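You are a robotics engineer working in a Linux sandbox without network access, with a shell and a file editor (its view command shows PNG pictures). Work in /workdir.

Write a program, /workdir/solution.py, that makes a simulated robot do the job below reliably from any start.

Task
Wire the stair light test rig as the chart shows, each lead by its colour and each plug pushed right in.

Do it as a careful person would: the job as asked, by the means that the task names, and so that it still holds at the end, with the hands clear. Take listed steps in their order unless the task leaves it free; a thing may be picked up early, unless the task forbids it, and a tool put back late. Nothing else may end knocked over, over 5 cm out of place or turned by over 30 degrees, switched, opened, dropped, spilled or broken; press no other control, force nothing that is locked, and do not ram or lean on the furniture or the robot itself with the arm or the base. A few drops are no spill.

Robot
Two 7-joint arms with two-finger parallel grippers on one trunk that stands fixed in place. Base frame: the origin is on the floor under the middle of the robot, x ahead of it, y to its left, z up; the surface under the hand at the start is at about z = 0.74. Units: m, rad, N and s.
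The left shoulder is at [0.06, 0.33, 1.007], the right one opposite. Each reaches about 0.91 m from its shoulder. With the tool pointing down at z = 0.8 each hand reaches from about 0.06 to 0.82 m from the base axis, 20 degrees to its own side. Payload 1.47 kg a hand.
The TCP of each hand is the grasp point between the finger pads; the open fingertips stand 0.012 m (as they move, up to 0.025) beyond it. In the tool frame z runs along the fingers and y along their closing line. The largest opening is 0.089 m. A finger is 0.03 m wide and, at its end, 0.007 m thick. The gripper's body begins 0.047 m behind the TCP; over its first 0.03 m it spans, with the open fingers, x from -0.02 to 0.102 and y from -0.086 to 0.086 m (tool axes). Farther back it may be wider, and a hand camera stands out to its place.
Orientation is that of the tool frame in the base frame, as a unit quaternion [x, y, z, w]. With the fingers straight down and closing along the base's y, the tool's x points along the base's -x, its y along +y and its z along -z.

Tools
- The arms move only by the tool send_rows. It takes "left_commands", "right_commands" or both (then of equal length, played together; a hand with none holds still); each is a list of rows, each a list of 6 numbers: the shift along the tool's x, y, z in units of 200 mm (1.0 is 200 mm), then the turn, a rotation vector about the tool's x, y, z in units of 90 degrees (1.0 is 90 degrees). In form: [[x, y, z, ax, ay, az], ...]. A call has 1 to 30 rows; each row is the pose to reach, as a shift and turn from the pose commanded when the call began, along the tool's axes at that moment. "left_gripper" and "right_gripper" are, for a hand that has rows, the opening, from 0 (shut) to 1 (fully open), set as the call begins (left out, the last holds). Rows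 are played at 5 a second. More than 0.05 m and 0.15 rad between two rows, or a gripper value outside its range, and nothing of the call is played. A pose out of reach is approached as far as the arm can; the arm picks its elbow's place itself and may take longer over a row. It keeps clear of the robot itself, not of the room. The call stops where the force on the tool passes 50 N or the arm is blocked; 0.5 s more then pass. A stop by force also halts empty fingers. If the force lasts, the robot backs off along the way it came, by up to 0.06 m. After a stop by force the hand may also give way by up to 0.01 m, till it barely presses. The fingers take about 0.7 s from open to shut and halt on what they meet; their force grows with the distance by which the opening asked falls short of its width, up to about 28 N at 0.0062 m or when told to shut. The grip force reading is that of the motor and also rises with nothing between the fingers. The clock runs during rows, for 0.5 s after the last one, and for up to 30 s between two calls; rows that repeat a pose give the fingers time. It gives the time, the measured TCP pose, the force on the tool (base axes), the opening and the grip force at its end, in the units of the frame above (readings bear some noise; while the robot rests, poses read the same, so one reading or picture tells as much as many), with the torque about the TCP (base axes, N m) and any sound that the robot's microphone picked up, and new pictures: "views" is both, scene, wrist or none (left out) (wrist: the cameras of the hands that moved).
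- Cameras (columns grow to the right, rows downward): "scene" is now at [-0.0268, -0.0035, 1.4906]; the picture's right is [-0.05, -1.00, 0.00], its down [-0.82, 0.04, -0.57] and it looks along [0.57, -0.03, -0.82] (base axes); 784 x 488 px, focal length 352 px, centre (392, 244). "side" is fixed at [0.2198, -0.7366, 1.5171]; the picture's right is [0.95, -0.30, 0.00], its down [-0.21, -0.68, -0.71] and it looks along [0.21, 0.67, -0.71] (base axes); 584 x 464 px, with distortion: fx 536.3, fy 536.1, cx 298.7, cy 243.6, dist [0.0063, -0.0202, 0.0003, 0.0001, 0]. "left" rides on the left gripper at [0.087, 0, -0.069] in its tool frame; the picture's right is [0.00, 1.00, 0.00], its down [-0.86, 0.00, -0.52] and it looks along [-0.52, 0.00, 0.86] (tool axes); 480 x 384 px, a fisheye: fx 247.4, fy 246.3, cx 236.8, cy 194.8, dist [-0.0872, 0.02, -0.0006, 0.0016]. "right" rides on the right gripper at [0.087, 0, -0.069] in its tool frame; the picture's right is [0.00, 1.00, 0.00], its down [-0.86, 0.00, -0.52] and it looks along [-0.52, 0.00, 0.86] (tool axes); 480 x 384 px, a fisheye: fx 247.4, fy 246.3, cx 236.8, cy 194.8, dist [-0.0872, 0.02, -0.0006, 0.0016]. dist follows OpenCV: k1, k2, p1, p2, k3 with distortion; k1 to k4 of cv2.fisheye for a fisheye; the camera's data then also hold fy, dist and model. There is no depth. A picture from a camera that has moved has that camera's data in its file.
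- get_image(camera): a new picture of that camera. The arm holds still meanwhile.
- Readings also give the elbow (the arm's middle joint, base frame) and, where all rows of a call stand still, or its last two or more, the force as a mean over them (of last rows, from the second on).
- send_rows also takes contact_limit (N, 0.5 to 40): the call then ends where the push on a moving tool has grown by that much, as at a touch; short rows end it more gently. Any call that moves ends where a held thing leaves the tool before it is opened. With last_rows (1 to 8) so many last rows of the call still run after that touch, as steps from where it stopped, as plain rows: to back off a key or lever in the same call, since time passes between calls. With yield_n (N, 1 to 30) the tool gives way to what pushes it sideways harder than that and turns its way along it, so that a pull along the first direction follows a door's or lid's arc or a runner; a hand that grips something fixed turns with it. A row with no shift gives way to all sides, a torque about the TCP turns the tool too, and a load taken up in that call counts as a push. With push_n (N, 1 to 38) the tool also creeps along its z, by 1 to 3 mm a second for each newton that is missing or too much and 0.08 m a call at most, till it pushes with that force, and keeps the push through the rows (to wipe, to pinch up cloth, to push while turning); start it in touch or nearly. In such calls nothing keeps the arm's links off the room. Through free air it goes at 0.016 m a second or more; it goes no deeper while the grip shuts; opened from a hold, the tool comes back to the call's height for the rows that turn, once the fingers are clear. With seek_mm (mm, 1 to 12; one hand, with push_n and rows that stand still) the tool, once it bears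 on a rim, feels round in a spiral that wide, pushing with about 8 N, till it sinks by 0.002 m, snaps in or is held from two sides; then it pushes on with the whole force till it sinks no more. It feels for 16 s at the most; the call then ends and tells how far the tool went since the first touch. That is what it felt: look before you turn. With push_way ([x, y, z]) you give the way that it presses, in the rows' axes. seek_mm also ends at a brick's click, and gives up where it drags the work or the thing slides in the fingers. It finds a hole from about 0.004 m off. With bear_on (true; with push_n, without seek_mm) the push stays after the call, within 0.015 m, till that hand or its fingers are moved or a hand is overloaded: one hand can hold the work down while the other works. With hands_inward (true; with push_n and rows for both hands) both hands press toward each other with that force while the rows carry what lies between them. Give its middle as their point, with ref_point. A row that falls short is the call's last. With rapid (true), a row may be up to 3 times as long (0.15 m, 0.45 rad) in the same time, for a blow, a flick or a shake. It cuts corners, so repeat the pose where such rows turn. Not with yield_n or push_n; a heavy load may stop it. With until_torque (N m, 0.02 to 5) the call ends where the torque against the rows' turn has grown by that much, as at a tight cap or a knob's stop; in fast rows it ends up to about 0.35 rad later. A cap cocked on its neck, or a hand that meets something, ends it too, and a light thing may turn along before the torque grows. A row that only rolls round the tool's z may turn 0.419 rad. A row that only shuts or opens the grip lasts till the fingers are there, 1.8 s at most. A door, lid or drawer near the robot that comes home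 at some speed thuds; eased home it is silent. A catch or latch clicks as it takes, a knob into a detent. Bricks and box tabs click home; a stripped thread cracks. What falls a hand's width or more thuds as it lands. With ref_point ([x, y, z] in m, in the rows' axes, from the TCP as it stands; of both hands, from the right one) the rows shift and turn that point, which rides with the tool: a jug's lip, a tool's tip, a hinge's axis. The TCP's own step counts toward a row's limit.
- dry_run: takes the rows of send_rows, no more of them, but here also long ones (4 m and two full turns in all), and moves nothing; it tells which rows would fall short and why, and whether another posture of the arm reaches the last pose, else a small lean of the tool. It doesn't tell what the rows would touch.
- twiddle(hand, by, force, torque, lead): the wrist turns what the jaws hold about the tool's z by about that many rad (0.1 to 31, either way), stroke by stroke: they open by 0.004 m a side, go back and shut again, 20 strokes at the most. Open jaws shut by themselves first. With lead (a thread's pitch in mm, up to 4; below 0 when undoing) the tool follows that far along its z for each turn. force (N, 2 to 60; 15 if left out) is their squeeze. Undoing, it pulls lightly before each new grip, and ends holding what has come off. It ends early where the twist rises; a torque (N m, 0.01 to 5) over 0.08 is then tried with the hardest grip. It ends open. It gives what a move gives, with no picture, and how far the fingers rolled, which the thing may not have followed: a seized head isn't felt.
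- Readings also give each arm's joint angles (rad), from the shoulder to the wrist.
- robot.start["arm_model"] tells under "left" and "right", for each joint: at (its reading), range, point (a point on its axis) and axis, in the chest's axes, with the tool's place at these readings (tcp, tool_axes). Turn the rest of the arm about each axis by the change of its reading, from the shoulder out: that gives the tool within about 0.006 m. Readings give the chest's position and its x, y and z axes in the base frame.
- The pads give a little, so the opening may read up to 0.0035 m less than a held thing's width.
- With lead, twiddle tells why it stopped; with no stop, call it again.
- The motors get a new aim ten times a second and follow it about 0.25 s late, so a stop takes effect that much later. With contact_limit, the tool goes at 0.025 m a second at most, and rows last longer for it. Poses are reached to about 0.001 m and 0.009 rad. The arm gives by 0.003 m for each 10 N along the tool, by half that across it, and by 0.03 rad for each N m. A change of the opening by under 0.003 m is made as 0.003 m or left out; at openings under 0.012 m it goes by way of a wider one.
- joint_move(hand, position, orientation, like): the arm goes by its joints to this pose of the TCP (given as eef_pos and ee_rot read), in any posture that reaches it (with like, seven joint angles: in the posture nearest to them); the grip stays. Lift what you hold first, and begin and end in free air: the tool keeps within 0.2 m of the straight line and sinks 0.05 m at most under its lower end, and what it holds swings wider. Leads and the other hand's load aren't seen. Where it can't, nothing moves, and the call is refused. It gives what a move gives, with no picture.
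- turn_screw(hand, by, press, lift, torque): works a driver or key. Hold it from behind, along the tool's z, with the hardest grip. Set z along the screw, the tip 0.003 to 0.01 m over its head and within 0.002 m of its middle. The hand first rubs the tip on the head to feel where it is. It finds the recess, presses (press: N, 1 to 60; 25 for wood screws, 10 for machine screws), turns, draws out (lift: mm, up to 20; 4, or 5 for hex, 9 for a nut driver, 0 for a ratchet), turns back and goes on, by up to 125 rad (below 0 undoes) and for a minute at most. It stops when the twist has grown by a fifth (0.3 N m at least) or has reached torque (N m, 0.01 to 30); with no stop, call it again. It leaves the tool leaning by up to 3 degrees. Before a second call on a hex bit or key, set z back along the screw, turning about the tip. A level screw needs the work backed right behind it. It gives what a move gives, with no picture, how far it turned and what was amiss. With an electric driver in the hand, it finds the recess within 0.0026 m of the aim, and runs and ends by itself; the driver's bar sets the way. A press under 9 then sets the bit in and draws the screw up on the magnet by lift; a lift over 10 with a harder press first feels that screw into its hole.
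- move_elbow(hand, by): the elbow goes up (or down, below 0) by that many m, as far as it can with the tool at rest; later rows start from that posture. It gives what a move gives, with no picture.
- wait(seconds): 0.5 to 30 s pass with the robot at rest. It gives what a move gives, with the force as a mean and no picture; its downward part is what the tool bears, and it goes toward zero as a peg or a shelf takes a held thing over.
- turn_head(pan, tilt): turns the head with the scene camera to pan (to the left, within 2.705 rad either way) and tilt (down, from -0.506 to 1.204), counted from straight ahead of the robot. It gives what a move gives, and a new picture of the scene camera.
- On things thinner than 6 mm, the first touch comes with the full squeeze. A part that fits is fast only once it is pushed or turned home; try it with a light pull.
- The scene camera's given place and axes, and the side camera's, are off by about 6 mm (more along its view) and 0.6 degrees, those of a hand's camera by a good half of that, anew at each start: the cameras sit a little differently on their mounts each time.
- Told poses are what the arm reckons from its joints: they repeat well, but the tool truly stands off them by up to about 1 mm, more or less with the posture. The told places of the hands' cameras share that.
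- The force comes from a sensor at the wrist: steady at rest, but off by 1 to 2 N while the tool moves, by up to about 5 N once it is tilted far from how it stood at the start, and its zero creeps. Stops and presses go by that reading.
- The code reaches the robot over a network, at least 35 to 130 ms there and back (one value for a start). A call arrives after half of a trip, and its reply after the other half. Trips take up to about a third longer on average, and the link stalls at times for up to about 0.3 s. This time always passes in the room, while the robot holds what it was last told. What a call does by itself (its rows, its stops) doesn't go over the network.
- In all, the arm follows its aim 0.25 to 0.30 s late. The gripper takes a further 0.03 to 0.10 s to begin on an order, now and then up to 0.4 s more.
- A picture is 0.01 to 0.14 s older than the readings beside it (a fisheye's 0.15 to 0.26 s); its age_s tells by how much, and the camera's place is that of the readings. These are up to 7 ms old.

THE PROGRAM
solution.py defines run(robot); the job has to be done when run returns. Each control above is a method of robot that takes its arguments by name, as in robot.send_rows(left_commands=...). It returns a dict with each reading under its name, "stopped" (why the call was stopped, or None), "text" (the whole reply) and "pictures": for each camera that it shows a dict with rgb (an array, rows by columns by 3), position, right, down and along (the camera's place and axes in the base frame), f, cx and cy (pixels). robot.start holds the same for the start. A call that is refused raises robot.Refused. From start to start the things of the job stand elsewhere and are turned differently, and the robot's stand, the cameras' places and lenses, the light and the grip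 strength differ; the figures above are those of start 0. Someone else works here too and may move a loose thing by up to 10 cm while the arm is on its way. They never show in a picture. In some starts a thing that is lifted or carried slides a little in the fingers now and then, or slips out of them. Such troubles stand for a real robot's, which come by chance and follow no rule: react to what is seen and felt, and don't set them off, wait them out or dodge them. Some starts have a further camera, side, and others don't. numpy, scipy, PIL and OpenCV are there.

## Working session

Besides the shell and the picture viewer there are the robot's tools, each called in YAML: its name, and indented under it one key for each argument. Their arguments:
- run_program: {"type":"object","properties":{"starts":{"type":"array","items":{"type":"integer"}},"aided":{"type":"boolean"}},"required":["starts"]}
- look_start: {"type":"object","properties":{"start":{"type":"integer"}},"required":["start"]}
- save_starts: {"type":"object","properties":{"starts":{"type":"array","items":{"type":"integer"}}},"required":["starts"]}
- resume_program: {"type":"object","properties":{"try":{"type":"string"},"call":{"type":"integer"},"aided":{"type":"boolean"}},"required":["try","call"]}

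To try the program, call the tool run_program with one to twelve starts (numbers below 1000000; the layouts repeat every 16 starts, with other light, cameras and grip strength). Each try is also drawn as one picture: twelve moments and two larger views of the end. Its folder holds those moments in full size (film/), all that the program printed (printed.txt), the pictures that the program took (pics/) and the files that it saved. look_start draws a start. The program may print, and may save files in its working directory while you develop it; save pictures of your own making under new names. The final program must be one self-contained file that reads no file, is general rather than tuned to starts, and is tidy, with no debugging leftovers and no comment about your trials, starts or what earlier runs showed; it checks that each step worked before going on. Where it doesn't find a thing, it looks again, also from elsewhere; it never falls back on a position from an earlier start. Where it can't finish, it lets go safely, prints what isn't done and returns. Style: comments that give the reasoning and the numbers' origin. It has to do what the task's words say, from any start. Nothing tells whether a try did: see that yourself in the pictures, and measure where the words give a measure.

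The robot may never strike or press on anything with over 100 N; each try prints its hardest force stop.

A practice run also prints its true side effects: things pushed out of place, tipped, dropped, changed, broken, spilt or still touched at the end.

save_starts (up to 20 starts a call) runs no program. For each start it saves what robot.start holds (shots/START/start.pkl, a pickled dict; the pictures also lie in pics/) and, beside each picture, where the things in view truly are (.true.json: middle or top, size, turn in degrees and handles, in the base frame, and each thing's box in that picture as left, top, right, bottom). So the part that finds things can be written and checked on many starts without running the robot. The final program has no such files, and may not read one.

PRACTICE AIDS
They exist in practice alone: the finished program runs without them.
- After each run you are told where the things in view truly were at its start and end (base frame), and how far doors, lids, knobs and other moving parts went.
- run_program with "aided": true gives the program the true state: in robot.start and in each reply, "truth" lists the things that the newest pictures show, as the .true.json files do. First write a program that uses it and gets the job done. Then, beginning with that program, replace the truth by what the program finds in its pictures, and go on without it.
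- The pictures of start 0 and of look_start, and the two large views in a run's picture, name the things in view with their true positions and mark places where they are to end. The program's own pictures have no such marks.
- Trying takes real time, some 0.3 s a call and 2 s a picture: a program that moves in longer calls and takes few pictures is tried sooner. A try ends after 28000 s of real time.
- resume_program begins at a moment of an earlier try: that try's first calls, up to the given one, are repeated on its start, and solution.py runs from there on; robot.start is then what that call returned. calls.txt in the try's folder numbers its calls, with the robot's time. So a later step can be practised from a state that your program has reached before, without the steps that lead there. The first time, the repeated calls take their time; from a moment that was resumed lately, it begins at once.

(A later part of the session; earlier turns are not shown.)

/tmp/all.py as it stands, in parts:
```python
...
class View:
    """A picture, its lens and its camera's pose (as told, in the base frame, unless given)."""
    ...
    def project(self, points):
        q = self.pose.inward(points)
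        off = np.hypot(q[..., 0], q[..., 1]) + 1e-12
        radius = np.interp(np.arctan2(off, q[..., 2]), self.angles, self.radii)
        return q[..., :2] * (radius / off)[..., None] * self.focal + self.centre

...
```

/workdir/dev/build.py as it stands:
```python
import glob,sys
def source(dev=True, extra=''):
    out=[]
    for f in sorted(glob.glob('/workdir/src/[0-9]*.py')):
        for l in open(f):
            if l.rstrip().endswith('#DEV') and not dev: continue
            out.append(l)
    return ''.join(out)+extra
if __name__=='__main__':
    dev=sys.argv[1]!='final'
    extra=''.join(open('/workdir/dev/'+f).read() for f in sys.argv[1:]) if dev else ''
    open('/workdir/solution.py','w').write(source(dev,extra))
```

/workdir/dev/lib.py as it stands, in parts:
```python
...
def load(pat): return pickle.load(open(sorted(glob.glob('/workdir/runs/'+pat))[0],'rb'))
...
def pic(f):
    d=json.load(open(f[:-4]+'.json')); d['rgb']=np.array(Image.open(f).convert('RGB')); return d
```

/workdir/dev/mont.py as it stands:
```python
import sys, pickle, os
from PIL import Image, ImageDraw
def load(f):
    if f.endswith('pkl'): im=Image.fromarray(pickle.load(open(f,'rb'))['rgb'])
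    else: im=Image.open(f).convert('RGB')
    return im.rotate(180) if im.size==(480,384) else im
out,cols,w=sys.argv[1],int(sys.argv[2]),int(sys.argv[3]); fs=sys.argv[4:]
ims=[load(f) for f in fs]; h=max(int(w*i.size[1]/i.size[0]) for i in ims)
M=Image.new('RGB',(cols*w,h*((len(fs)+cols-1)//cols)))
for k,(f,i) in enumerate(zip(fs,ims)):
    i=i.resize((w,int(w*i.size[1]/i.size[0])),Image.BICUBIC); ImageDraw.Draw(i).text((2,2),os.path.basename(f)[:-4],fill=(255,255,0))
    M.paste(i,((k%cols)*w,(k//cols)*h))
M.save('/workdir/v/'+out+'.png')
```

```bash
cd /workdir; dev/L 013_start118 395 440 170; echo ...; dev/L 013_start118 460 480 170; echo ...;  dev/L 013_start118 527 560 170
```

```text
 # ========= red [-75. 132.9 7. ] 290.0
c265 t=482.3 park<fetch R n=9 at=[-217.2 -397.8 279.3] r=[0.002 -0.004 -0.409] F=[0.1 0.0 0.1] w=23.9 q=[-1.9 1. 2. 2.1 -1. 1.4 -2.4] 
c266 t=485.6 sight_plug<fetch L n=13 at=[-85.2 192.5 116.5] r=[-0.001 0.003 0.002] F=[-0.5 -0.2 -0.4] w=0.0 q=[-0.3 0.8 1. 1.7 -1. 0.9 -2.1] 
 # rig_shift 14 14 8 [ 1.4 2.2 -1.9 1.1] 0.08
 # found [(0.76 ([-76.8 87.3 7.  11.8 -0. ])) (0.61 ([-76.  131.4 7.  -58.4 -0. ]))] [([-71.5 129.5 7.1]) ([-71.7 84.5 7.1])]
c268 t=488.1 sight_plug<fetch L n=3 at=[-87.2 132.2 116.9] r=[-0.005 -0.003 -0.06 ] F=[-0.4 -0.1 0.0] w=0.0 q=[-0.2 0.8 1. 1.6 -1. 1. -2.1] 
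 # rig_shift 15 15 10 [-0.3 -1. -1.5 -1.2] 0.1
 # found [(0.76 ([-75.9 86.2 7.  -3.3 0. ])) (0.68 ([-75.7 130.8 7.  -54.3 0. ]))] [([-71.4 130.4 7.1]) ([-71.5 85.4 7.1])]
 # two sides 0.66 [-72.2 130.7 2.7 -67.8 35.4]
 # way in [ 4. -4. 0.]
c270 t=490.0 fetch<wire L n=1 at=[-82.8 127.7 90.3] r=[0.005 0.003 -0.057] F=[-0.6 0.1 -0.1] w=0.0 q=[-0.1 0.9 1. 1.5 -1. 1. -2.1] 
c271 t=493.6 fetch<wire L n=11 at=[-86.6 130.9 45.4] r=[-0.003 -0.003 -0.058] F=[-0.3 0.0 0.1] w=0.0 q=[-0.1 0.9 0.9 1.6 -1.1 0.9 -2. ] {cl5} 
c272 t=495.0 set_opening<fetch L n=2 at=[-86.5 130.8 45.5] r=[-0.004 -0.003 -0.05 ] F=[-0.4 0.1 -0.1] w=28.1 q=[-0.1 0.9 0.9 1.6 -1.1 0.9 -2. ] 
 # low 0.65 [-3.1 0.1 0. 8.9 0. ]
c274 t=497.1 lower<fetch L n=6 at=[-86.4 132.2 30.5] r=[-0.001 -0.003 -0.056] F=[0.6 1.9 1.7] w=28.3 q=[-0.1 1. 0.9 1.6 -1.1 0.9 -2. ] {cl6} 
c275 t=498.5 set_opening<fetch L n=2 at=[-85.2 134.2 31.3] r=[0.007 0.001 -0.055] F=[1.7 3.9 2.5] w=14.0 q=[-0.1 1. 0.9 1.6 -1.1 0.9 -2. ] 
c277 t=500.1 fetch<wire L n=2 at=[-83.1 128. 44.3] r=[0.003 -0.001 -0.054] F=[1.5 4.2 1.0] w=14.0 q=[-0.1 1. 0.9 1.5 -1.1 0.9 -2. ] {cl6} 
c278 t=509.5 insert<wire L n=8 at=[-74.8 273.3 99.5] r=[-0.018 -0.001 -0.008] F=[0.3 -3.4 -0.9] w=14.0 q=[-0.5 0.7 1. 1.8 -1. 0.8 -2.2] {cl6} stopped in row 6 (left hand)
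c279 t=519.4 wire<wire_all L n=8 at=[-80.9 133.1 31.7] r=[0.012 -0.003 -0.052] F=[1.3 2.8 1.7] w=14.0 q=[-0.1 1. 0.9 1.5 -1.1 0.9 -2. ] {cl6} stopped in row 8 (left hand)
 # TROUBLE stopped in row 6 (left hand): the force on the tool changed by as much as was asked; the commanded pose now lies on the row's line as far along as the tool got
c281 t=520.8 set_opening<let_go L n=2 at=[-82.5 130. 31.6] r=[0.012 -0.003 -0.052] F=[0.0 0.6 0.3] w=23.9 q=[-0.1 1. 0.9 1.5 -1.1 0.9 -2. ] 
c282 t=525.1 let_go<work L n=5 at=[-86.4 132.4 111. ] r=[0.014 -0.003 -0.052] F=[0.8 2.2 -1.5] w=24.4 q=[-0.1 0.8 0.9 1.6 -1. 1. -2.1] {cl3.5} stopped in row 3 (left hand
c283 t=528.1 let_go<work L n=2 at=[-88.7 128. 51.1] r=[0.012 -0.003 -0.052] F=[-0.4 0.2 0.3] w=23.9 q=[-0.1 0.9 0.9 1.6 -1.1 0.9 -2. ] {cl8} 
c284 t=532.0 let_go<work L n=8 at=[-86.9 131.5 105. ] r=[0.015 -0.005 0.268] F=[0.6 1.4 -0.8] w=24.4 q=[-0. 0.8 0.9 1.5 -1. 1.1 -1.8] {cl3.5} stopped in row 6 (left hand)
c285 t=534.8 let_go<work L n=3 at=[-88.5 128.2 50.4] r=[0.008 0.005 -0.049] F=[0.0 0.0 0.0] w=23.9 q=[-0.1 0.9 0.9 1.6 -1.1 0.9 -2. ] {cl8} 
c286 t=542.2 let_go<work L n=8 at=[-88. 130.2 199.7] r=[0.007 -0.005 -0.057] F=[-0.6 -0.1 -0.1] w=23.9 q=[-0.1 0.7 1. 1.5 -0.9 1.1 -2.2] {cl3.5} 
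c287 t=545.8 park<spot_rig L n=15 at=[-216. 660.2 283.7] r=[0. 0.002 0.399] F=[-0.3 0.1 -0.4] w=88.9 q=[-2.1 0.7 2. 2.1 -0.8 1.2 -2.6] 
c288 t=547.4 set_opening<park R n=2 at=[-218.2 -398.8 279.6] r=[0.002 -0.002 -0.407] F=[-0.3 -0.3 0.7] w=88.9 q=[-1.9 1. 2. 2.1 -1. 1.4 -2.4] 
 # find_rig [0.71]
 # head says [-1.8 -0.4 0. 0. 0. 4.4]
c290 t=550.3 overview<survey R n=10 at=[-49.5 -80.2 159.7] r=[-0.002 0.18 0. ] F=[0.2 -0.2 0.4] w=88.9 q=[-0.7 1. 1.4 1.5 -1.1 1.4 -2.4] 
 # rig_shift 15 15 10 [ 0.4 -1.9 -0.9 -2.6] 0.19
c292 t=552.3 overview<survey R n=5 at=[-50.6 -240.1 159.9] r=[0.004 0.178 -0. ] F=[-0.2 -0.1 0.2] w=88.9 q=[-1. 1. 1.4 1.6 -1.1 1.4 -2.6] 
 # rig_shift 9 9 7 [-1.7 1.3 -0.3 3.6] 0.12
c294 t=554.7 park<overview R n=8 at=[-216.1 -398.9 282.2] r=[-0.003 -0.004 -0.403] F=[0.4 -0.1 0.7] w=88.9 q=[-1.9 0.9 2. 2.1 -1. 1.4 -2.5] 
...
 # ========= red [-67.3 125.3 7. ] 290.0
c299 t=568.5 sight_plug<fetch L n=5 at=[-70.3 182.5 114.4] r=[0.005 -0.001 -0.513] F=[-0.6 0.0 -0.1] w=0.0 q=[-0.4 0.9 1.1 1.6 -1. 0.9 -2.7] 
 # rig_shift 11 11 7 [-1.5 -2.2 -1.3 1.9] 0.08
 # found [(0.71 ([ -67.5 126.5 7.  -510.4 0. ])) (0.61 ([ -76.6 88.8 7.  -633.7 0. ]))] [([-62.8 124.1 7.1]) ([-73.1 86.2 7.1])]
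c301 t=570.3 sight_plug<fetch L n=3 at=[-76.9 131.7 115.5] r=[-0.003 -0.003 -0.513] F=[-0.6 -0.3 -0.3] w=0.0 q=[-0.2 0.9 1.1 1.6 -1. 1. -2.6] 
 # rig_shift 14 14 9 [ 0. 1.2 -1.6 -1.9] 0.09
 # found [(0.61 ([ -77.8 88.7 7.  -576.1 0. ]))] [([-63.1 122.8 7.1]) ([-73.3 84.8 7.1])]
 # two sides 0.73 [ -77.4 90.1 10.7 -713. 244.6]
 # way in [12. 0. 0.]
c303 t=572.0 fetch<wire L n=1 at=[-75.6 95.2 90.9] r=[0.002 0.009 -0.57 ] F=[-0.6 -0.1 -0.3] w=0.0 q=[-0.1 1. 1. 1.4 -1. 1. -2.6] 
c304 t=575.0 fetch<wire L n=12 at=[-86. 94.3 45.8] r=[-0.005 -0.003 -0.578] F=[-0.5 0.0 -0.1] w=0.0 q=[-0.1 1. 1. 1.5 -1.1 0.9 -2.6] {cl5} 
c305 t=576.4 set_opening<fetch L n=2 at=[-86.1 94.3 45.9] r=[-0.005 -0.003 -0.578] F=[-0.4 0.2 -0.1] w=28.1 q=[-0.1 1. 1. 1.5 -1.1 0.9 -2.6] 
 # low 0.77 [ -0.6 -1.2 0. -20.8 0. ]
c307 t=578.7 lower<fetch L n=6 at=[-87.3 94.7 30.7] r=[0.003 -0.003 -0.579] F=[-0.3 -0.4 0.1] w=28.1 q=[-0.1 1.1 1. 1.5 -1.1 0.8 -2.6] {cl6} 
c308 t=580.1 set_opening<fetch L n=2 at=[-87.3 94.7 30.7] r=[0.003 -0.003 -0.579] F=[-0.5 -0.3 -0.1] w=14.0 q=[-0.1 1.1 1. 1.5 -1.1 0.9 -2.6] 
...
 # ========= red [-76.6 92.1 7. ] 160.0
c346 t=646.1 sight_plug<fetch L n=6 at=[-70.3 148.3 114.6] r=[0.002 -0. -0.599] F=[-0.6 0.0 -0.1] w=0.0 q=[-0.3 0.9 1.1 1.6 -1. 0.9 -2.7] 
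 # rig_shift 10 10 7 [-0.5 0.4 -1.4 1.7] 0.11
 # found [] [([-58.2 125.7 7.1]) ([-10.4 289.4 41.1])]
c348 t=647.8 sight_plug<fetch L n=3 at=[-85. 98.5 114.5] r=[0.002 -0. -0.598] F=[-0.5 0.1 -0.4] w=0.0 q=[-0.2 0.9 1. 1.5 -1. 1. -2.7] 
 # rig_shift 12 12 7 [-1.8 -1.2 -1.3 -2.4] 0.15
 # found [] [([-56.7 126.7 7.1]) ([ -9.3 290.6 41.1])]
 # TROUBLE the red plug is not where it was
c351 t=649.8 set_opening<let_go L n=2 at=[-83.8 99.4 114.5] r=[0.002 -0. -0.596] F=[-0.4 0.1 -0.2] w=23.9 q=[-0.2 0.9 1. 1.5 -1. 1. -2.7] 
c352 t=653.8 let_go<work L n=3 at=[-89.2 101.9 200.8] r=[0.002 -0. -0.596] F=[-0.5 -0.1 -0.2] w=23.9 q=[-0.2 0.8 1.1 1.4 -0.9 1.1 -2.7] {cl3.5} 
c353 t=658.0 park<spot_rig L n=15 at=[-210.2 662.4 279.1] r=[-0.001 -0.006 0.393] F=[-0.2 -0.4 -0.2] w=88.9 q=[-2.1 0.7 2. 2.1 -0.8 1.2 -2.6] 
c354 t=659.6 set_opening<park R n=2 at=[-215.1 -398.7 281.4] r=[0. 0.006 -0.409] F=[-0.1 -0.3 0.1] w=88.9 q=[-2. 0.9 2. 2.1 -0.9 1.3 -2.5] 
 # find_rig [0.7]
 # head says [0.2 0.8 0. 0. 0. 3.3]
c356 t=663.6 overview<survey L n=15 at=[-48.5 81.2 161.6] r=[-0.003 0.186 0.005] F=[-0.2 0.1 -0.1] w=88.9 q=[0.3 1.1 0.9 0.7 -0.8 1.5 -2.3] 
 # rig_shift 16 16 10 [ 2.6 2.6 -0.9 1.7] 0.07
c358 t=665.6 overview<survey L n=5 at=[-50.1 238.9 159.7] r=[-0.004 0.178 -0.001] F=[-0.4 -0.3 -0.4] w=88.9 q=[-0.3 0.9 1. 1.4 -0.8 1.3 -2.4] 
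 # rig_shift 11 11 7 [-1. -2.5 -1.5 -2.6] 0.08
c360 t=669.2 park<overview L n=13 at=[-213.5 661.2 282.6] r=[0.005 -0.002 0.395] F=[-0.2 -0.3 -0.2] w=88.9 q=[-2.1 0.6 2. 2.1 -0.7 1.1 -2.6] 
c361 t=671.8 overview<survey R n=10 at=[-50.6 -78.5 160.8] r=[-0.001 0.174 0.004] F=[0.0 -0.8 0.1] w=88.9 q=[-0.7 0.9 1.3 1.5 -1. 1.3 -2.4] 
 # rig_shift 15 15 10 [ 0. -1. 0.4 -1.8] 0.14
c363 t=673.7 overview<survey R n=5 at=[-49.9 -241.3 160.7] r=[0.001 0.184 -0.006] F=[0.3 -0.6 0.3] w=88.9 q=[-1. 0.9 1.3 1.6 -0.9 1.3 -2.7] 
 # rig_shift 9 9 7 [-0.4 -0.1 -0.5 2.5] 0.13
 # socket red 0.88 0.7
 # socket white 1.0 0.8
 # socket white 0.95 -5.2
```

```bash
cd /workdir; python3 dev/mont.py a 3 480 $(dev/K 013_start118 395 425) $(dev/K 013_start118 460 482) | tail -1; dev/K 013_start118 395 425; dev/K 013_start118 460 482
```

```text
/workdir/runs/013_start118/k267_l_sight_plug.pkl
/workdir/runs/013_start118/k269_l_sight_plug.pkl
/workdir/runs/013_start118/k273_l_fetch.pkl
/workdir/runs/013_start118/k276_l_fetch.pkl
/workdir/runs/013_start118/k280_l_work.pkl
/workdir/runs/013_start118/k300_l_sight_plug.pkl
/workdir/runs/013_start118/k302_l_sight_plug.pkl
/workdir/runs/013_start118/k306_l_fetch.pkl
/workdir/runs/013_start118/k309_l_fetch.pkl
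```

View /workdir/v/a.png

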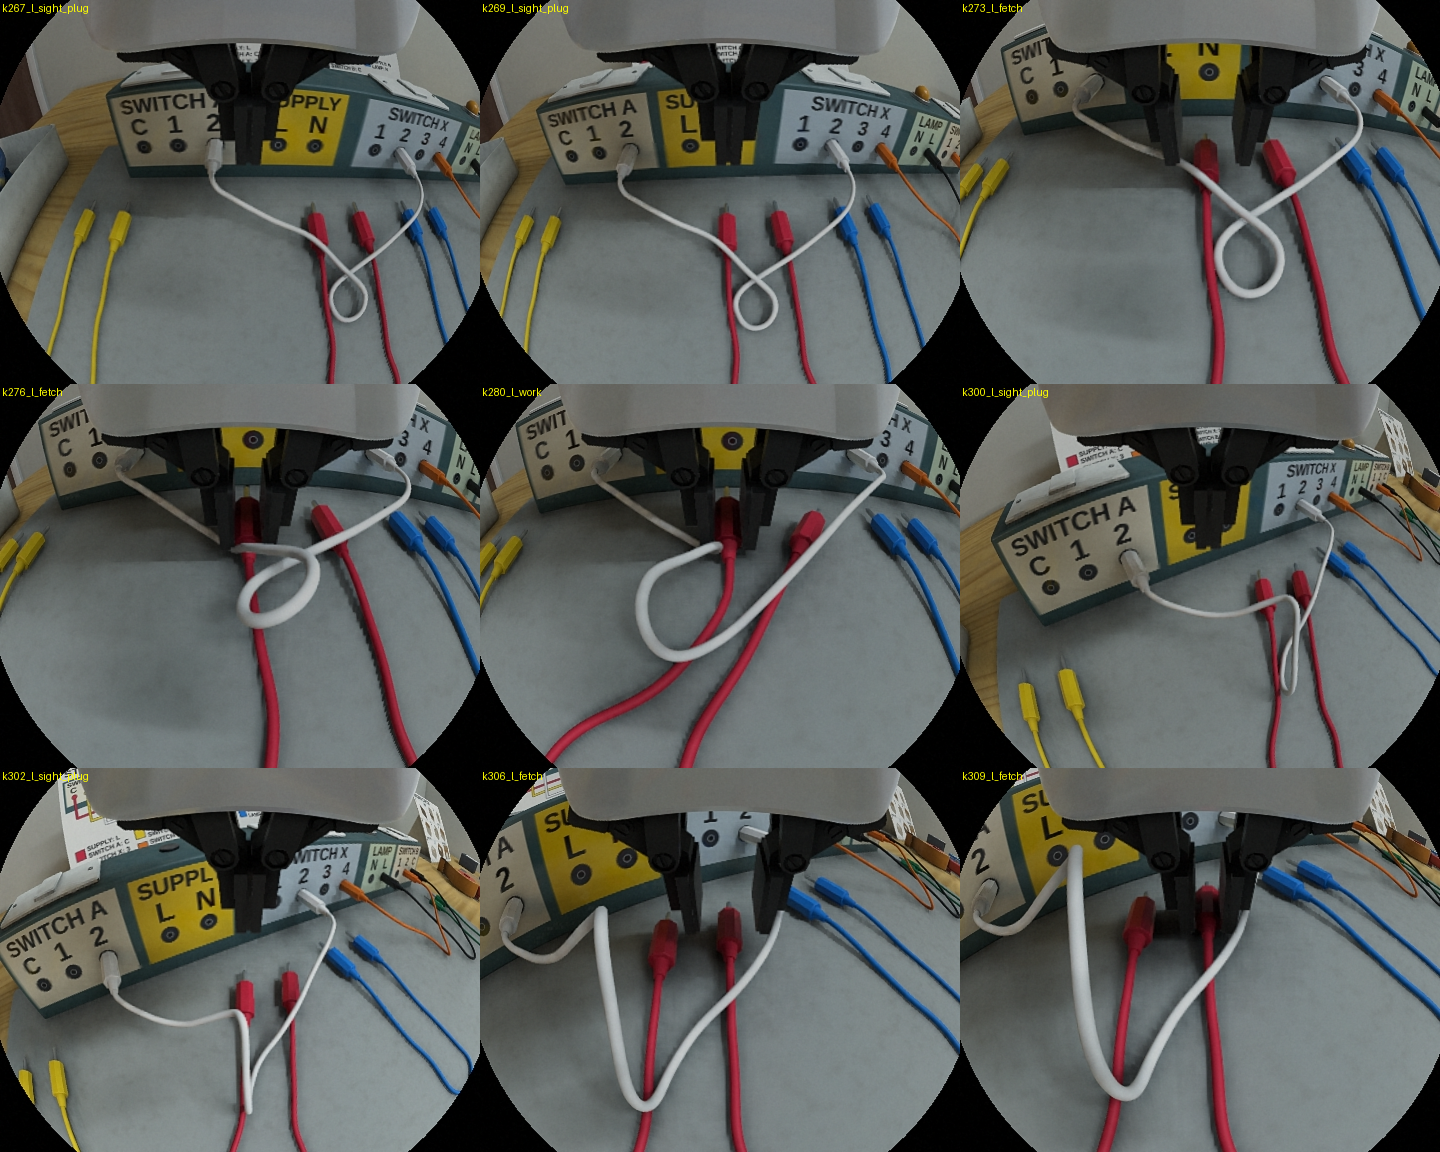

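```bash
cd /workdir; dev/L 013_start118 560 610 150 | grep -v "park<\|rig_shift"; python3 dev/mont.py a 3 480 $(dev/K 013_start118 527 536) $(dev/K 013_start118 545 549) $(dev/K 013_start118 598 606) | tail -1
```

```text
 # socket white 0.95 -5.2
 # socket orange 0.88 -0.7
 # socket black 0.88 -1.0
 # socket orange 0.85 0.4
 # socket black 0.92 -0.5
c365 t=683.1 overview<<genexpr> R n=7 at=[-130.7 -19.3 159.2] r=[-0.003 0.18 0.003] F=[0.2 -0.6 0.4] w=88.9 q=[-0.7 0.8 1.4 1.8 -0.9 1.2 -2.2] 
c367 t=685.0 overview<<genexpr> R n=5 at=[-129.8 -180.4 159.7] r=[0.002 0.178 0.003] F=[-0.1 0.0 0.2] w=88.9 q=[-1.2 0.8 1.5 1.9 -0.9 1.2 -2.5] 
c369 t=686.8 overview<<genexpr> R n=5 at=[-131.2 -340.6 160.1] r=[0.002 0.178 0.001] F=[0.1 -0.3 -0.1] w=88.9 q=[-1.4 0.9 1.5 1.9 -1. 1.3 -2.8] 
c372 t=693.0 overview<<genexpr> L n=16 at=[-129.5 19.4 161.8] r=[-0.001 0.178 0.004] F=[-0.4 -0.1 -0.4] w=88.9 q=[-2. -0.9 2.3 1. 0.6 1.3 -2.7] 
c374 t=694.9 overview<<genexpr> L n=5 at=[-129.7 180.1 160. ] r=[-0.004 0.176 -0.002] F=[-0.5 -0.6 -0.3] w=88.9 q=[-1.9 -0.6 2.2 1.7 0.5 1.1 -3. ] 
c376 t=697.0 overview<<genexpr> L n=5 at=[-129.5 340.1 160.4] r=[-0. 0.184 0. ] F=[-0.5 -0.3 -0.3] w=88.9 q=[-2.3 -0.3 2.5 1.9 0.2 0.9 -3.1] 
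 # ========= red [-60.6 132.7 7. ] 160.0
c378 t=718.7 sight_plug<fetch L n=6 at=[-106.5 278.9 142.4] r=[0.016 0.106 -0.23 ] F=[-0.5 -0.5 -0.3] w=0.0 q=[-2.7 -0.3 3.1 1.9 0. 0.8 -3.1] left han
 # found [] [([-58.6 124.5 7.1]) ([-10.7 288.3 41.1])]
c380 t=720.7 sight_plug<fetch L n=5 at=[-100.2 253.8 137.5] r=[0.026 0.088 -0.277] F=[-0.4 -0.5 -0.4] w=0.0 q=[-2.7 -0.4 3.1 1.8 0. 0.8 -3.1] left han
 # found [] [([-58.8 125.1 7.1]) ([-11.  288.9 41.1])]
 # TROUBLE the red plug is not where it was
c383 t=722.6 set_opening<let_go L n=2 at=[-100.5 254.2 137.7] r=[0.026 0.088 -0.277] F=[-0.4 -0.3 -0.4] w=23.9 q=[-2.7 -0.4 3.1 1.8 0. 0.8 -3.1] 
c384 t=725.7 let_go<work L n=2 at=[-104.1 254.8 200.7] r=[0.024 0.088 -0.277] F=[-0.4 -0.5 -0.5] w=23.9 q=[-2.7 -0.3 3. 1.8 0. 0.9 -3.1] {cl3.5} 
```

View /workdir/v/a.png

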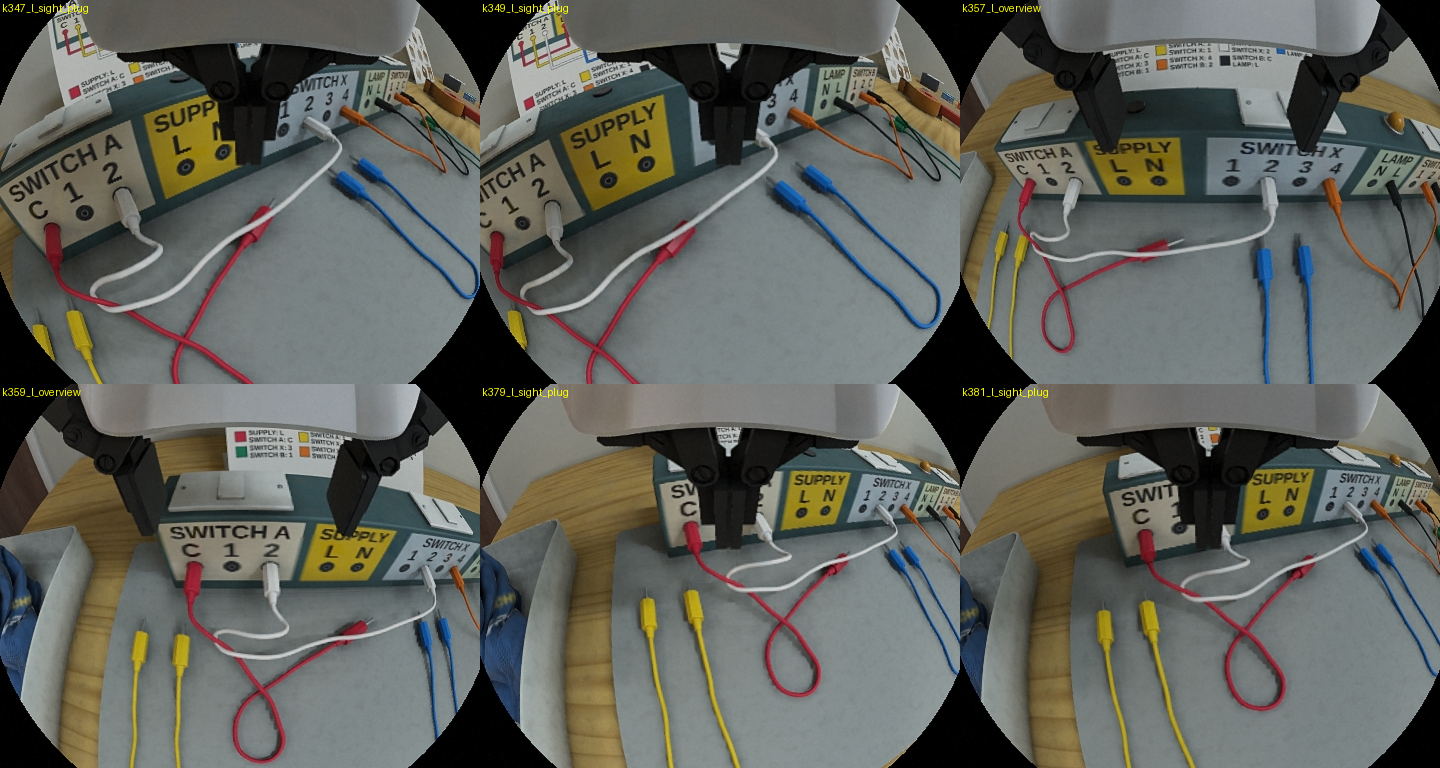

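```bash
cd /workdir; dev/L 013_start118 925 965 190; dev/L 013_start118 1028 1034 190;  dev/L 013_start118 1164 1183 190
```

```text
c562 t=1037.7 lower<fetch R n=6 at=[-85.2 -301.7 29.8] r=[-0.002 0.001 -0.002] F=[0.0 -0.6 0.5] w=28.1 q=[-1.1 0.8 0.9 2. -1. 0.6 -2.7] {cl6} 
c563 t=1038.9 set_opening<fetch R n=2 at=[-85.2 -301.7 29.7] r=[-0.002 0.001 -0.002] F=[0.1 -0.4 0.5] w=14.0 q=[-1.1 0.8 0.9 2. -1. 0.6 -2.7] 
c565 t=1040.7 fetch<wire R n=2 at=[-92.7 -305.8 46.2] r=[-0.002 0.001 -0.002] F=[0.3 -0.4 0.4] w=14.0 q=[-1.1 0.7 1. 2. -1. 0.6 -2.7] {cl6} 
c566 t=1048.9 insert<wire R n=7 at=[-54.6 -218.3 65.1] r=[-0.002 0.001 -0.002] F=[-0.2 -0.1 0.0] w=14.0 q=[-0.9 0.7 0.9 1.9 -0.9 0.7 -2.6] {cl6} 
 # rig_shift 4 4 4 [-0.5 -0.7 1. -2.7] 0.08
 # front 0.32 [ 2.6 -0.9 0. -8.9 0. ] [([ -39.3 -217.1 41.1]) ([ -68.1 -347.2 7.1])] [ -39.6 -217.8 42. ]
c568 t=1050.4 insert<wire R n=3 at=[-47. -217.9 66.2] r=[-0.002 0.001 0.001] F=[0.3 -0.4 -0.1] w=14.0 q=[-0.9 0.8 0.9 1.9 -0.9 0.7 -2.6] {cl6} 
c569 t=1054.2 insert<wire R n=14 at=[-29.5 -217.1 64.7] r=[0.006 -0.001 0.002] F=[-0.6 0.2 -1.1] w=14.0 q=[-0.8 0.8 0.9 1.8 -0.9 0.7 -2.6] {cl6} stopped in row 14 (right hand): the force on 
c570 t=1055.0 push<insert R n=1 at=[-29.2 -216.8 65.1] r=[-0.001 0.005 -0.003] F=[-4.4 1.5 -0.9] w=14.0 q=[-0.8 0.8 0.9 1.8 -0.9 0.7 -2.6] 
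c571 t=1055.9 push<insert R n=1 at=[-28.5 -216.8 65. ] r=[-0.004 -0.001 -0.001] F=[-6.9 0.0 -0.7] w=14.0 q=[-0.8 0.8 0.9 1.8 -0.9 0.7 -2.6] 
c572 t=1056.7 push<insert R n=1 at=[-28.1 -217.2 65. ] r=[0.006 0.003 0.002] F=[-10.2 0.2 0.4] w=14.0 q=[-0.8 0.8 0.9 1.8 -0.9 0.7 -2.6] 
c573 t=1057.5 push<insert R n=1 at=[-28.2 -217.1 64.7] r=[0.004 -0.007 -0. ] F=[-2.8 -0.1 -0.2] w=14.0 q=[-0.8 0.8 0.9 1.8 -0.9 0.7 -2.6] 
c574 t=1058.7 set_opening<let_go R n=2 at=[-26.6 -217.2 65.2] r=[0.004 -0.007 -0. ] F=[0.1 -0.5 0.5] w=23.9 q=[-0.8 0.8 0.9 1.8 -0.9 0.7 -2.6] 
c575 t=1062.1 let_go<insert R n=3 at=[-32.3 -217.2 135.5] r=[0.004 -0.007 -0. ] F=[0.5 -0.2 0.2] w=23.9 q=[-0.9 0.7 1. 1.8 -0.8 0.8 -2.7] {cl3.5} 
 # rig_shift 8 8 7 [ 1.7 -0. 0.3 4. ] 0.15
 # socket green 0.95 2.8
 # done False [([ -15.8 -216.  41.1]) ([ -71.1 -347.9 7.1])]
 # ========= green press -218.0
c577 t=1063.4 press_home<wire_all R n=2 at=[-42.1 -217.9 144.2] r=[-0.004 0.003 -0.003] F=[0.4 0.1 0.1] w=26.8 q=[-0.9 0.7 1.1 1.8 -0.8 0.8 -2.7] 
 # rig_shift 9 9 8 [-0.5 1.7 0.5 1. ] 0.19
 # socket green 0.92 2.3
c579 t=1064.7 press_home<wire_all R n=2 at=[-30. -218. 95.6] r=[0.003 -0.003 0.005] F=[0.6 -0.7 0.4] w=26.8 q=[-0.8 0.8 1. 1.8 -0.9 0.8 -2.7] 
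c580 t=1067.7 lower<press_home R n=12 at=[-29.9 -218.2 59.9] r=[0.003 -0.003 0.005] F=[0.2 -0.1 0.0] w=26.8 q=[-0.8 0.8 0.9 1.8 -0.9 0.7 -2.6] {cl6} 
c581 t=1069.0 set_opening<press_home R n=2 at=[-30. -218. 59.7] r=[0.004 -0.003 -0.005] F=[0.0 -0.1 -0.3] w=14.0 q=[-0.8 0.8 0.9 1.8 -0.9 0.7 -2.6] 
c583 t=1073.2 steady<press_home L n=16 at=[33.4 86.8 143.3] r=[-0.012 -0.088 -0.346] F=[-0.3 -0.4 -0.8] w=0.0 q=[-2.5 -1. 2.8 0.8 0.3 1. -3.1] 
c584 t=1075.7 steady<press_home L n=10 at=[33.2 87.3 132.2] r=[-0.021 -0.088 -0.353] F=[-0.7 -0.2 0.5] w=0.0 q=[-2.5 -1. 2.8 0.9 0.3 0.9 -3.1] {cl4} stopped in row 10 (left hand): the force 
c585 t=1078.4 press<steady L n=8 at=[31.2 88.4 132.6] r=[-0.032 -0.156 -0.355] F=[-0.6 -0.3 0.2] w=0.0 q=[-2.5 -0.9 2.8 1. 0.2 0.8 -3.1] {'push_n': 32 'bear_on': True} stopped in row 8 (left
c587 t=1082.8 park<press_home L n=17 at=[-211.1 661.4 281.9] r=[-0.001 0.006 0.396] F=[-0.1 -0.4 -0.5] w=0.0 q=[-2.4 0.4 2.1 2.1 -0.4 1. -2.8] 
c588 t=1084.0 set_opening<let_go R n=2 at=[-30.1 -218.2 59.8] r=[0.004 -0.003 -0.005] F=[0.4 -0.3 -0.3] w=23.9 q=[-0.8 0.8 0.9 1.8 -0.9 0.7 -2.6] 
c589 t=1087.6 let_go<press_home R n=3 at=[-35.6 -218.5 135.2] r=[0.004 -0.003 -0.005] F=[0.5 -0.8 0.1] w=23.9 q=[-0.9 0.7 1. 1.8 -0.8 0.8 -2.7] {cl3.5} 
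 # TROUBLE the green plug did not snap home
c591 t=1089.0 set_opening<let_go R n=2 at=[-35.3 -218.2 135. ] r=[0.004 -0.003 -0.005] F=[0.4 -0.6 -0.1] w=32.0 q=[-0.9 0.7 1. 1.8 -0.8 0.8 -2.7] 
 # ========= green press -218.0
c618 t=1154.7 press_home<wire_all R n=4 at=[-110.2 -184.3 156.9] r=[-0.029 0.136 -0.026] F=[0.8 -0.2 0.1] w=25.5 q=[-3. -0.2 3. 2. -0. 0.8 -3.1] right hand out of reach approached as far as 
c619 t=1155.5 press_home<wire_all R n=2 at=[-93.6 -190.8 153.5] r=[-0.034 0.104 -0.036] F=[0.7 -0.1 0.1] w=25.5 q=[-3. -0.3 3. 1.9 -0. 0.8 -3.1] right hand out of reach approached as far as 
 # TROUBLE the right hand fell short
c620 t=1156.5 set_opening<park L n=2 at=[-213.4 659.5 281.1] r=[0.003 0.004 0.399] F=[-0.6 -0.3 -0.6] w=88.4 q=[-2.4 0.4 2.1 2.1 -0.4 1. -2.9] 
 # ========= green press -218.0
c672 t=1281.7 park<press_home L n=10 at=[-214.8 659. 280.8] r=[0. 0.006 0.399] F=[-0.7 -0.2 -0.1] w=88.4 q=[-2.4 0.4 2.1 2.1 -0.4 1. -2.8] 
c673 t=1284.7 press_home<wire_all R n=8 at=[-42.9 -219.1 145. ] r=[-0.003 -0.001 0.003] F=[0.8 0.2 0.2] w=26.0 q=[-0.9 0.6 1. 1.8 -0.8 0.8 -2.7] 
 # rig_shift 9 9 8 [-0.8 -1.3 0.2 3.2] 0.16
 # socket green 0.93 2.8
c675 t=1286.0 press_home<wire_all R n=2 at=[-60.1 -218.5 95.1] r=[-0.003 -0.001 -0. ] F=[0.6 -0.3 0.5] w=26.0 q=[-0.9 0.7 1. 1.9 -0.8 0.7 -2.6] 
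c676 t=1289.0 lower<press_home R n=12 at=[-59.5 -217.8 60.1] r=[-0.003 -0.001 -0. ] F=[0.7 0.0 0.4] w=26.0 q=[-0.8 0.7 0.9 1.9 -0.9 0.6 -2.6] {cl6} 
c677 t=1290.2 set_opening<press_home R n=2 at=[-59.7 -217.8 59.9] r=[-0.003 -0.001 -0. ] F=[0.6 -0.2 0.5] w=6.8 q=[-0.8 0.7 0.9 1.9 -0.9 0.6 -2.6] 
c679 t=1294.5 steady<press_home L n=16 at=[34. 86.8 145.4] r=[-0.018 -0.09 -0.351] F=[-0.5 0.0 -0.3] w=0.0 q=[-2.5 -1. 2.8 0.8 0.3 1. -3.1] 
c680 t=1297.0 steady<press_home L n=11 at=[33.6 87.3 132.2] r=[-0.018 -0.09 -0.351] F=[-0.8 0.0 0.6] w=0.0 q=[-2.5 -1. 2.8 0.8 0.3 0.9 -3.1] {cl4} stopped in row 10 (left hand): the force on
c681 t=1299.8 press<steady L n=8 at=[31.7 88.4 132.4] r=[-0.027 -0.152 -0.346] F=[-0.7 -0.1 0.5] w=0.0 q=[-2.5 -1. 2.8 1. 0.2 0.8 -3.1] {'push_n': 32 'bear_on': True} stopped in row 8 (left 
c683 t=1303.9 park<press_home L n=17 at=[-211.7 661.7 281.8] r=[0. 0.004 0.398] F=[-0.8 -0.4 -0.3] w=0.0 q=[-2.4 0.4 2.1 2.1 -0.4 1. -2.9] 
c684 t=1305.1 set_opening<let_go R n=2 at=[-59.8 -218. 59.9] r=[-0.002 0.001 -0.002] F=[0.7 -0.4 0.4] w=23.9 q=[-0.8 0.7 0.9 1.9 -0.9 0.6 -2.6] 
c685 t=1311.4 let_go<press_home R n=4 at=[-64.9 -217.1 200.3] r=[-0.002 0.001 -0.002] F=[1.2 0.0 0.3] w=23.9 q=[-1. 0.5 1.2 1.8 -0.6 0.9 -2.8] {cl3.5} 
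 # TROUBLE the green plug did not snap home
c686 t=1313.2 set_opening<park L n=2 at=[-211.5 661.5 281.9] r=[0. 0.004 0.396] F=[-0.8 -0.2 -0.1] w=88.4 q=[-2.4 0.4 2.1 2.1 -0.4 1. -2.9] 
```

```bash
cd /workdir; cat > dev/flip.py <<'E'
import re,glob,sys,numpy as np
for d in sorted(glob.glob('/workdir/runs/'+sys.argv[1])):
    last={}; parks={'L':[],'R':[]}; low=[]
    try: lines=open(d+'/log.txt').read().split('\n')
    except: continue
    for l in lines:
        m=re.match(r'(c\d+) +t=\S+ +(?:w=\d+ +)?(\S+) +([LR]) .*?at=\[(.*?)\].* q=\[(.*?)\]',l)
        if not m: continue
        q=np.array(m[5].split(),float); h=m[3]
        if h in last and last[h][0][1]>=0 and q[1]<0: print(d[-12:],m[1],h,last[h][1],last[h][0][:4],'->',m[2],q[:4],np.array(m[4].split(),float).round())
        if m[2].startswith('park'): parks[h].append(q[:3])
        elif 'park' not in m[2]: low.append(q[:3])
        last[h]=(q,m[2])
    if low: print(d[-12:],'park q1',[(np.min(p,0)[0],np.max(p,0)[0]) for p in parks.values() if p],'work q1 min',np.min([q[0] for q in low if q[1]>0]))
E
python3 dev/flip.py '01[0-3]*' | sed 's/np.float64//g'; python3 - <<'E'
import pickle
s=pickle.load(open('/workdir/shots/0/start.pkl','rb'))
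print(s['arm_model']['left'])
E
```

```text
/010_start57 park q1 [((-2.0), (-2.0))] work q1 min -1.6
/011_start57 park q1 [((-2.0), (-2.0))] work q1 min -1.6
012_start102 c278 L let_go<press_home [0.3 1.  0.7 1. ] -> park<fetch [ 0.2 -0.2 -0.6  2.1] [-218.  660.  282.]
012_start102 c316 L let_go<work [0.6 1.2 0.9 0.4] -> park<spot_rig [ 0.2 -0.2 -0.5  2.1] [-221.  659.  283.]
012_start102 c347 R let_go<work [-0.8  0.3  0.9  1.9] -> park<spot_rig [ 0.3 -0.2 -0.6  2.1] [-213. -402.  282.]
012_start102 c373 L park<spot_rig [0.7 1.2 0.4 0.4] -> park<spot_rig [ 0.2 -0.2 -0.5  2.1] [-219.  658.  284.]
012_start102 c554 L let_go<press_home [0.  0.9 0.8 1.3] -> park<fetch [ 0.2 -0.2 -0.5  2.1] [-217.  658.  284.]
012_start102 park q1 [((-2.2), (0.7)), ((-2.2), (1.2))] work q1 min -1.3
/012_start35 c442 L park<fetch [0.6 1.3 0.7 0.4] -> park<fetch [ 0.2 -0.2 -0.6  2.1] [-230.  505.  283.]
/012_start35 c495 L let_go<work [0.7 1.1 0.6 0.4] -> park<spot_rig [ 0.1 -0.2 -0.5  2.1] [-232.  503.  283.]
/012_start35 c693 L let_go<press_home [-0.4  0.7  0.9  1.6] -> park<fetch [ 0.2 -0.2 -0.6  2.1] [-229.  506.  282.]
/012_start35 c708 R let_go<work [0.1 0.7 0.8 1.3] -> park<spot_rig [ 0.1 -0.2 -0.5  2.1] [-214. -555.  285.]
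/012_start35 park q1 [((-2.2), (0.7)), ((-2.2), (0.9))] work q1 min -1.2
/012_start42 c617 R let_go<press_home [-0.2  0.7  0.9  1.6] -> park<spot_rig [ 0.2 -0.2 -0.6  2.1] [-167. -500.  283.]
/012_start42 c620 L set_opening<park [-2.2  0.5  2.   2.1] -> overview<survey [-2.  -0.7  2.3  1.5] [-49.  80. 162.]
/012_start42 park q1 [((-2.4), (0.7)), ((-2.2), (1.2))] work q1 min -1.4
/012_start57 c520 L let_go<press_home [-0.8  0.2  1.2  2.3] -> park<fetch [ 0.1 -0.2 -0.5  2.1] [-67. 509. 283.]
/012_start57 park q1 [((-2.1), (0.3)), ((-2.0), (1.1))] work q1 min -1.9
013_start118 c170 L press<steady [0.1 1.1 0.8 0.9] -> park<press_home [ 0.1 -0.2 -0.5  2.1] [-214.  664.  274.]
013_start118 c372 L park<overview [-2.1  0.6  2.   2.1] -> overview<<genexpr> [-2.  -0.9  2.3  1. ] [-130.   19.  162.]
013_start118 c388 L park<spot_rig [-2.4  0.4  2.1  2.1] -> overview<survey [-2.3 -1.   2.6  0.8] [-52.  80. 158.]
013_start118 c404 L park<overview [-2.4  0.4  2.1  2.1] -> overview<<genexpr> [-2.1 -0.8  2.7  1.1] [-130.   20.  158.]
013_start118 c420 L park<spot_rig [-2.4  0.4  2.1  2.1] -> overview<survey [-2.3 -1.   2.6  0.8] [-50.  80. 158.]
013_start118 c430 L park<overview [-2.4  0.4  2.1  2.1] -> sight_plug<fetch [-2.6 -0.3  2.7  2. ] [-87. 362. 115.]
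013_start118 c583 L park<fetch [-2.4  0.4  2.1  2.1] -> steady<press_home [-2.5 -1.   2.8  0.8] [ 33.  87. 143.]
013_start118 c601 L set_opening<park [-2.4  0.4  2.1  2.1] -> overview<survey [-2.3 -1.   2.6  0.8] [-50.  80. 160.]
013_start118 c612 R park<overview [-2.2  0.5  2.   2.1] -> overview<<genexpr> [-2.  -0.4  2.2  1.9] [-131.  -20.  161.]
013_start118 c623 R park<spot_rig [-2.7  0.3  2.3  2.1] -> overview<survey [-2.6 -0.5  2.8  1.6] [-50. -79. 158.]
013_start118 c628 L set_opening<park [-2.4  0.4  2.1  2.1] -> overview<survey [-2.4 -1.   2.6  0.7] [-50.  80. 161.]
013_start118 c639 R park<overview [-2.7  0.3  2.3  2.1] -> overview<<genexpr> [-2.2 -0.4  2.4  1.9] [-129.  -22.  160.]
013_start118 c650 L set_opening<park [-2.4  0.4  2.1  2.1] -> overview<survey [-2.4 -1.   2.6  0.7] [-48.  80. 162.]
013_start118 c655 R park<spot_rig [-2.7  0.3  2.3  2.1] -> overview<survey [-2.7 -0.5  2.8  1.6] [-50. -80. 160.]
013_start118 c666 L park<overview [-2.4  0.4  2.1  2.1] -> overview<<genexpr> [-2.1 -0.8  2.6  1.1] [-130.   20.  158.]
013_start118 c679 L park<press_home [-2.4  0.4  2.1  2.1] -> steady<press_home [-2.5 -1.   2.8  0.8] [ 34.  87. 145.]
013_start118 c694 L set_opening<park [-2.4  0.4  2.1  2.1] -> overview<survey [-2.3 -1.   2.6  0.7] [-50.  80. 160.]
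013_start118 c705 R park<overview [-2.2  0.5  2.   2.1] -> overview<<genexpr> [-2.  -0.4  2.3  1.8] [-130.  -20.  158.]
013_start118 park q1 [((-2.4), (0.6)), ((-2.7), (1.0))] work q1 min -1.4
/013_start51 c293 L let_go<draw_out [-0.5  0.3  1.   1.9] -> park<fetch [ 0.2 -0.2 -0.6  2.1] [-229.  504.  282.]
/013_start51 c678 R let_go<press_home [0.  0.9 0.8 1.2] -> park<spot_rig [ 0.2 -0.2 -0.6  2.1] [-214. -556.  282.]
/013_start51 park q1 [((-2.2), (0.4)), ((-2.1), (1.1))] work q1 min -1.2
/013_start61 c493 R let_go<press_home [-0.3  0.5  1.   1.9] -> park<fetch [ 0.1 -0.2 -0.5  2.1] [-112. -608.  281.]
/013_start61 park q1 [((-2.0), (1.2)), ((-2.1), (0.5))] work q1 min -1.8
/013_start73 c236 L sight_plug<fetch [-1.7  0.2  1.9  2.5] -> fetch<wire [-1.6 -0.1  1.9  2.5] [-81. 224.  91.]
/013_start73 c347 L let_go<press_home [-0.8  0.1  1.1  2.3] -> sight_plug<fetch [ 0.8 -0.2 -0.9  2.6] [-88. 362. 115.]
/013_start73 c371 L let_go<insert [ 0.5 -0.  -0.3  2.4] -> press_home<wire_all [ 0.5 -0.1 -0.3  2.4] [-42. 254. 144.]
/013_start73 c393 L let_go<press_home [ 0.4 -0.  -0.3  2.4] -> sight_plug<fetch [ 1.  -0.3 -1.3  2.6] [-87. 406. 114.]
/013_start73 c441 L let_go<press_home [0.3 0.2 0.2 2.1] -> park<fetch [ 0.2 -0.2 -0.6  2.1] [-67. 510. 284.]
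/013_start73 c577 R fetch<wire [-1.1  0.2  1.1  2.6] -> insert<wire [-1.8 -0.5  2.4  2.1] [-54. -18.  65.]
/013_start73 c616 R park<spot_rig [-2.1  0.6  2.   2.1] -> overview<survey [-1.6 -0.4  2.1  2. ] [-49. -82. 160.]
/013_start73 park q1 [((-2.1), (0.9)), ((-2.2), (0.4))] work q1 min -2.0
{'at': [0.39444, -0.0014, 0.06754, 1.79717, 0.00052, 1.34565, -2.67664], 'range': [[-3.05433, 3.05433], [-2.02458, 2.05949], [-3.05433, 3.05433], [-0.05236, 3.15905], [-3.05433, 3.05433], [-1.65806, 3.10669], [-3.05433, 3.05433]], 'point': [[0.06, 0.33, 0.0], [0.06, 0.33, 0.0], [0.0596, 0.3302, 0.293], [0.1066, 0.3067, 0.2931], [0.4209, 0.1502, 0.2922], [0.4209, 0.1502, 0.2922], [0.489, 0.1163, 0.1952]], 'axis': [[0.0, 0.0, -1.0], [0.3843, 0.9232, 0.0], [0.0013, -0.0005, -1.0], [0.4458, 0.8951, 0.0001], [-0.8725, 0.4346, 0.2232], [0.4457, 0.8952, -0.0005], [0.0001, 0.0005, 1.0]], 'slides': [False, False, False, False, False, False, False], 'tcp': [0.489, 0.1162, 0.0454], 'tool_axes': [[-1.0, -0.0029, 0.0001], [-0.0029, 1.0, -0.0005], [-0.0001, -0.0005, -1.0]]}
```

```bash
cd /workdir; cat dev/lib.py | head -60; ls shots/0 shots/0/pics; python3 - <<'E'
import json,glob
for s in range(16):
    names={}
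    for f in glob.glob(f'/workdir/shots/{s}/pics/*scene*.true.json'):
        d=json.load(open(f))
        things=d if isinstance(d,list) else d.get('things',d)
        if s==0: print(str(things)[:1500])
E
```

```text
import build, pickle, glob, time, json, sys
from PIL import Image
VERB=[True]
def note(*a):
    if VERB[0]: print('  #',*a)
def keep(*a,**k): pass
open('/tmp/all.py','w').write(build.source())
exec(compile(build.source(),'/tmp/all.py','exec'))
np.set_printoptions(precision=4,suppress=True,linewidth=200)
def load(pat): return pickle.load(open(sorted(glob.glob('/workdir/runs/'+pat))[0],'rb'))
def true_rig(start):
    T=json.load(open(f'/workdir/shots/{start%16}/pics/000_scene.true.json'))['things']
    P={c:np.mean([t["centre"] for t in T if t["name"]==c+" plug"],0) for c in ("yellow","green","blue")}
    l=unit(P["yellow"]-P["green"]); f=np.cross(l,UP)
    o=(P["yellow"]+P["green"]+P["blue"])/3+0.071*f; o[2]=0.748
    return Pose(o,np.array([f,l,UP]).T)
def kview(f):
    p=pickle.load(open(f,'rb')); v=HandView(p,Pose.of(p['pose']),Pose.of(p['tool']),p['width']); v.rig=Pose.of(p['rig']); return v
def mm(v): return (np.asarray(v)*1000).round(1)
def pic(f):
    d=json.load(open(f[:-4]+'.json')); d['rgb']=np.array(Image.open(f).convert('RGB')); return d
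shots/0:
pics
start.pkl

shots/0/pics:
000_left.json
000_left.png
000_left.true.json
000_right.json
000_right.png
000_right.true.json
000_scene.json
000_scene.png
000_scene.true.json
000_side.json
000_side.png
000_side.true.json
[{'name': 'red lead', 'centre': [0.376, 0.028, 0.751], 'corners': [[0.3, 0.04, 0.75], [0.3, 0.01, 0.75], [0.467, 0.006, 0.755], [0.467, 0.05, 0.755]], 'top_z': 0.755, 'box': [362, 249, 386, 315]}, {'name': 'red plug', 'centre': [0.494, 0.05, 0.755], 'size': [0.014, 0.014, 0.058], 'yaw': 90.0, 'tilt': 90, 'foot_top_z': [0.748, 0.762], 'box': [361, 231, 367, 249]}, {'name': 'red plug', 'centre': [0.494, 0.006, 0.755], 'size': [0.014, 0.014, 0.058], 'yaw': 90.0, 'tilt': 90, 'foot_top_z': [0.748, 0.762], 'box': [378, 231, 384, 249]}, {'name': 'yellow lead', 'centre': [0.376, 0.244, 0.751], 'corners': [[0.303, 0.259, 0.75], [0.3, 0.226, 0.75], [0.467, 0.222, 0.755], [0.467, 0.266, 0.755]], 'top_z': 0.755, 'box': [269, 252, 296, 318]}, {'name': 'yellow plug', 'centre': [0.494, 0.266, 0.755], 'size': [0.014, 0.014, 0.058], 'yaw': 90.0, 'tilt': 90, 'foot_top_z': [0.748, 0.762], 'box': [276, 234, 283, 253]}, {'name': 'yellow plug', 'centre': [0.494, 0.222, 0.755], 'size': [0.014, 0.014, 0.058], 'yaw': 90.0, 'tilt': 90, 'foot_top_z': [0.748, 0.762], 'box': [293, 234, 300, 253]}, {'name': 'white lead', 'centre': [0.375, -0.296, 0.751], 'corners': [[0.301, -0.279, 0.75], [0.296, -0.311, 0.75], [0.467, -0.318, 0.755], [0.467, -0.274, 0.755]], 'top_z': 0.755, 'box': [491, 244, 525, 309]}, {'name': 'white plug', 'centre': [0.494, -0.274, 0.755], 'size': [0.014, 0.014, 0.058], 'yaw': 90.0, 'tilt': 90, 'foot_top_z': [0.748, 0.762], 'box': [486, 226, 494, 245]}, {'name': 'white plug', 'centre'
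```

```bash
cd /workdir/dev; cat > t20.py <<'E'
from lib import *
tiles=[]
for s in range(16):
    v=View(pic(f'/workdir/shots/{s}/pics/000_scene.png')); im=v.rgb.astype(np.uint8).copy()
    for side in (1,-1):
        for (x,y),c in (((0.5,0.53),(0,255,0)),((0.62,0.57),(255,0,255))):
            a,b=v.project(np.array([[x,side*y,0.745],[x,side*y,1.0]])).astype(int)
            cv2.line(im,tuple(map(int,a)),tuple(map(int,b)),c,2)
    cv2.putText(im,str(s),(10,40),0,1.3,(255,255,0),3)
    tiles.append(cv2.resize(im,(470,293),interpolation=cv2.INTER_AREA))
Image.fromarray(np.vstack([np.hstack(tiles[i:i+4]) for i in range(0,16,4)])).save('/workdir/v/a.png')
E
python3 t20.py
```

```text
(no output)
```

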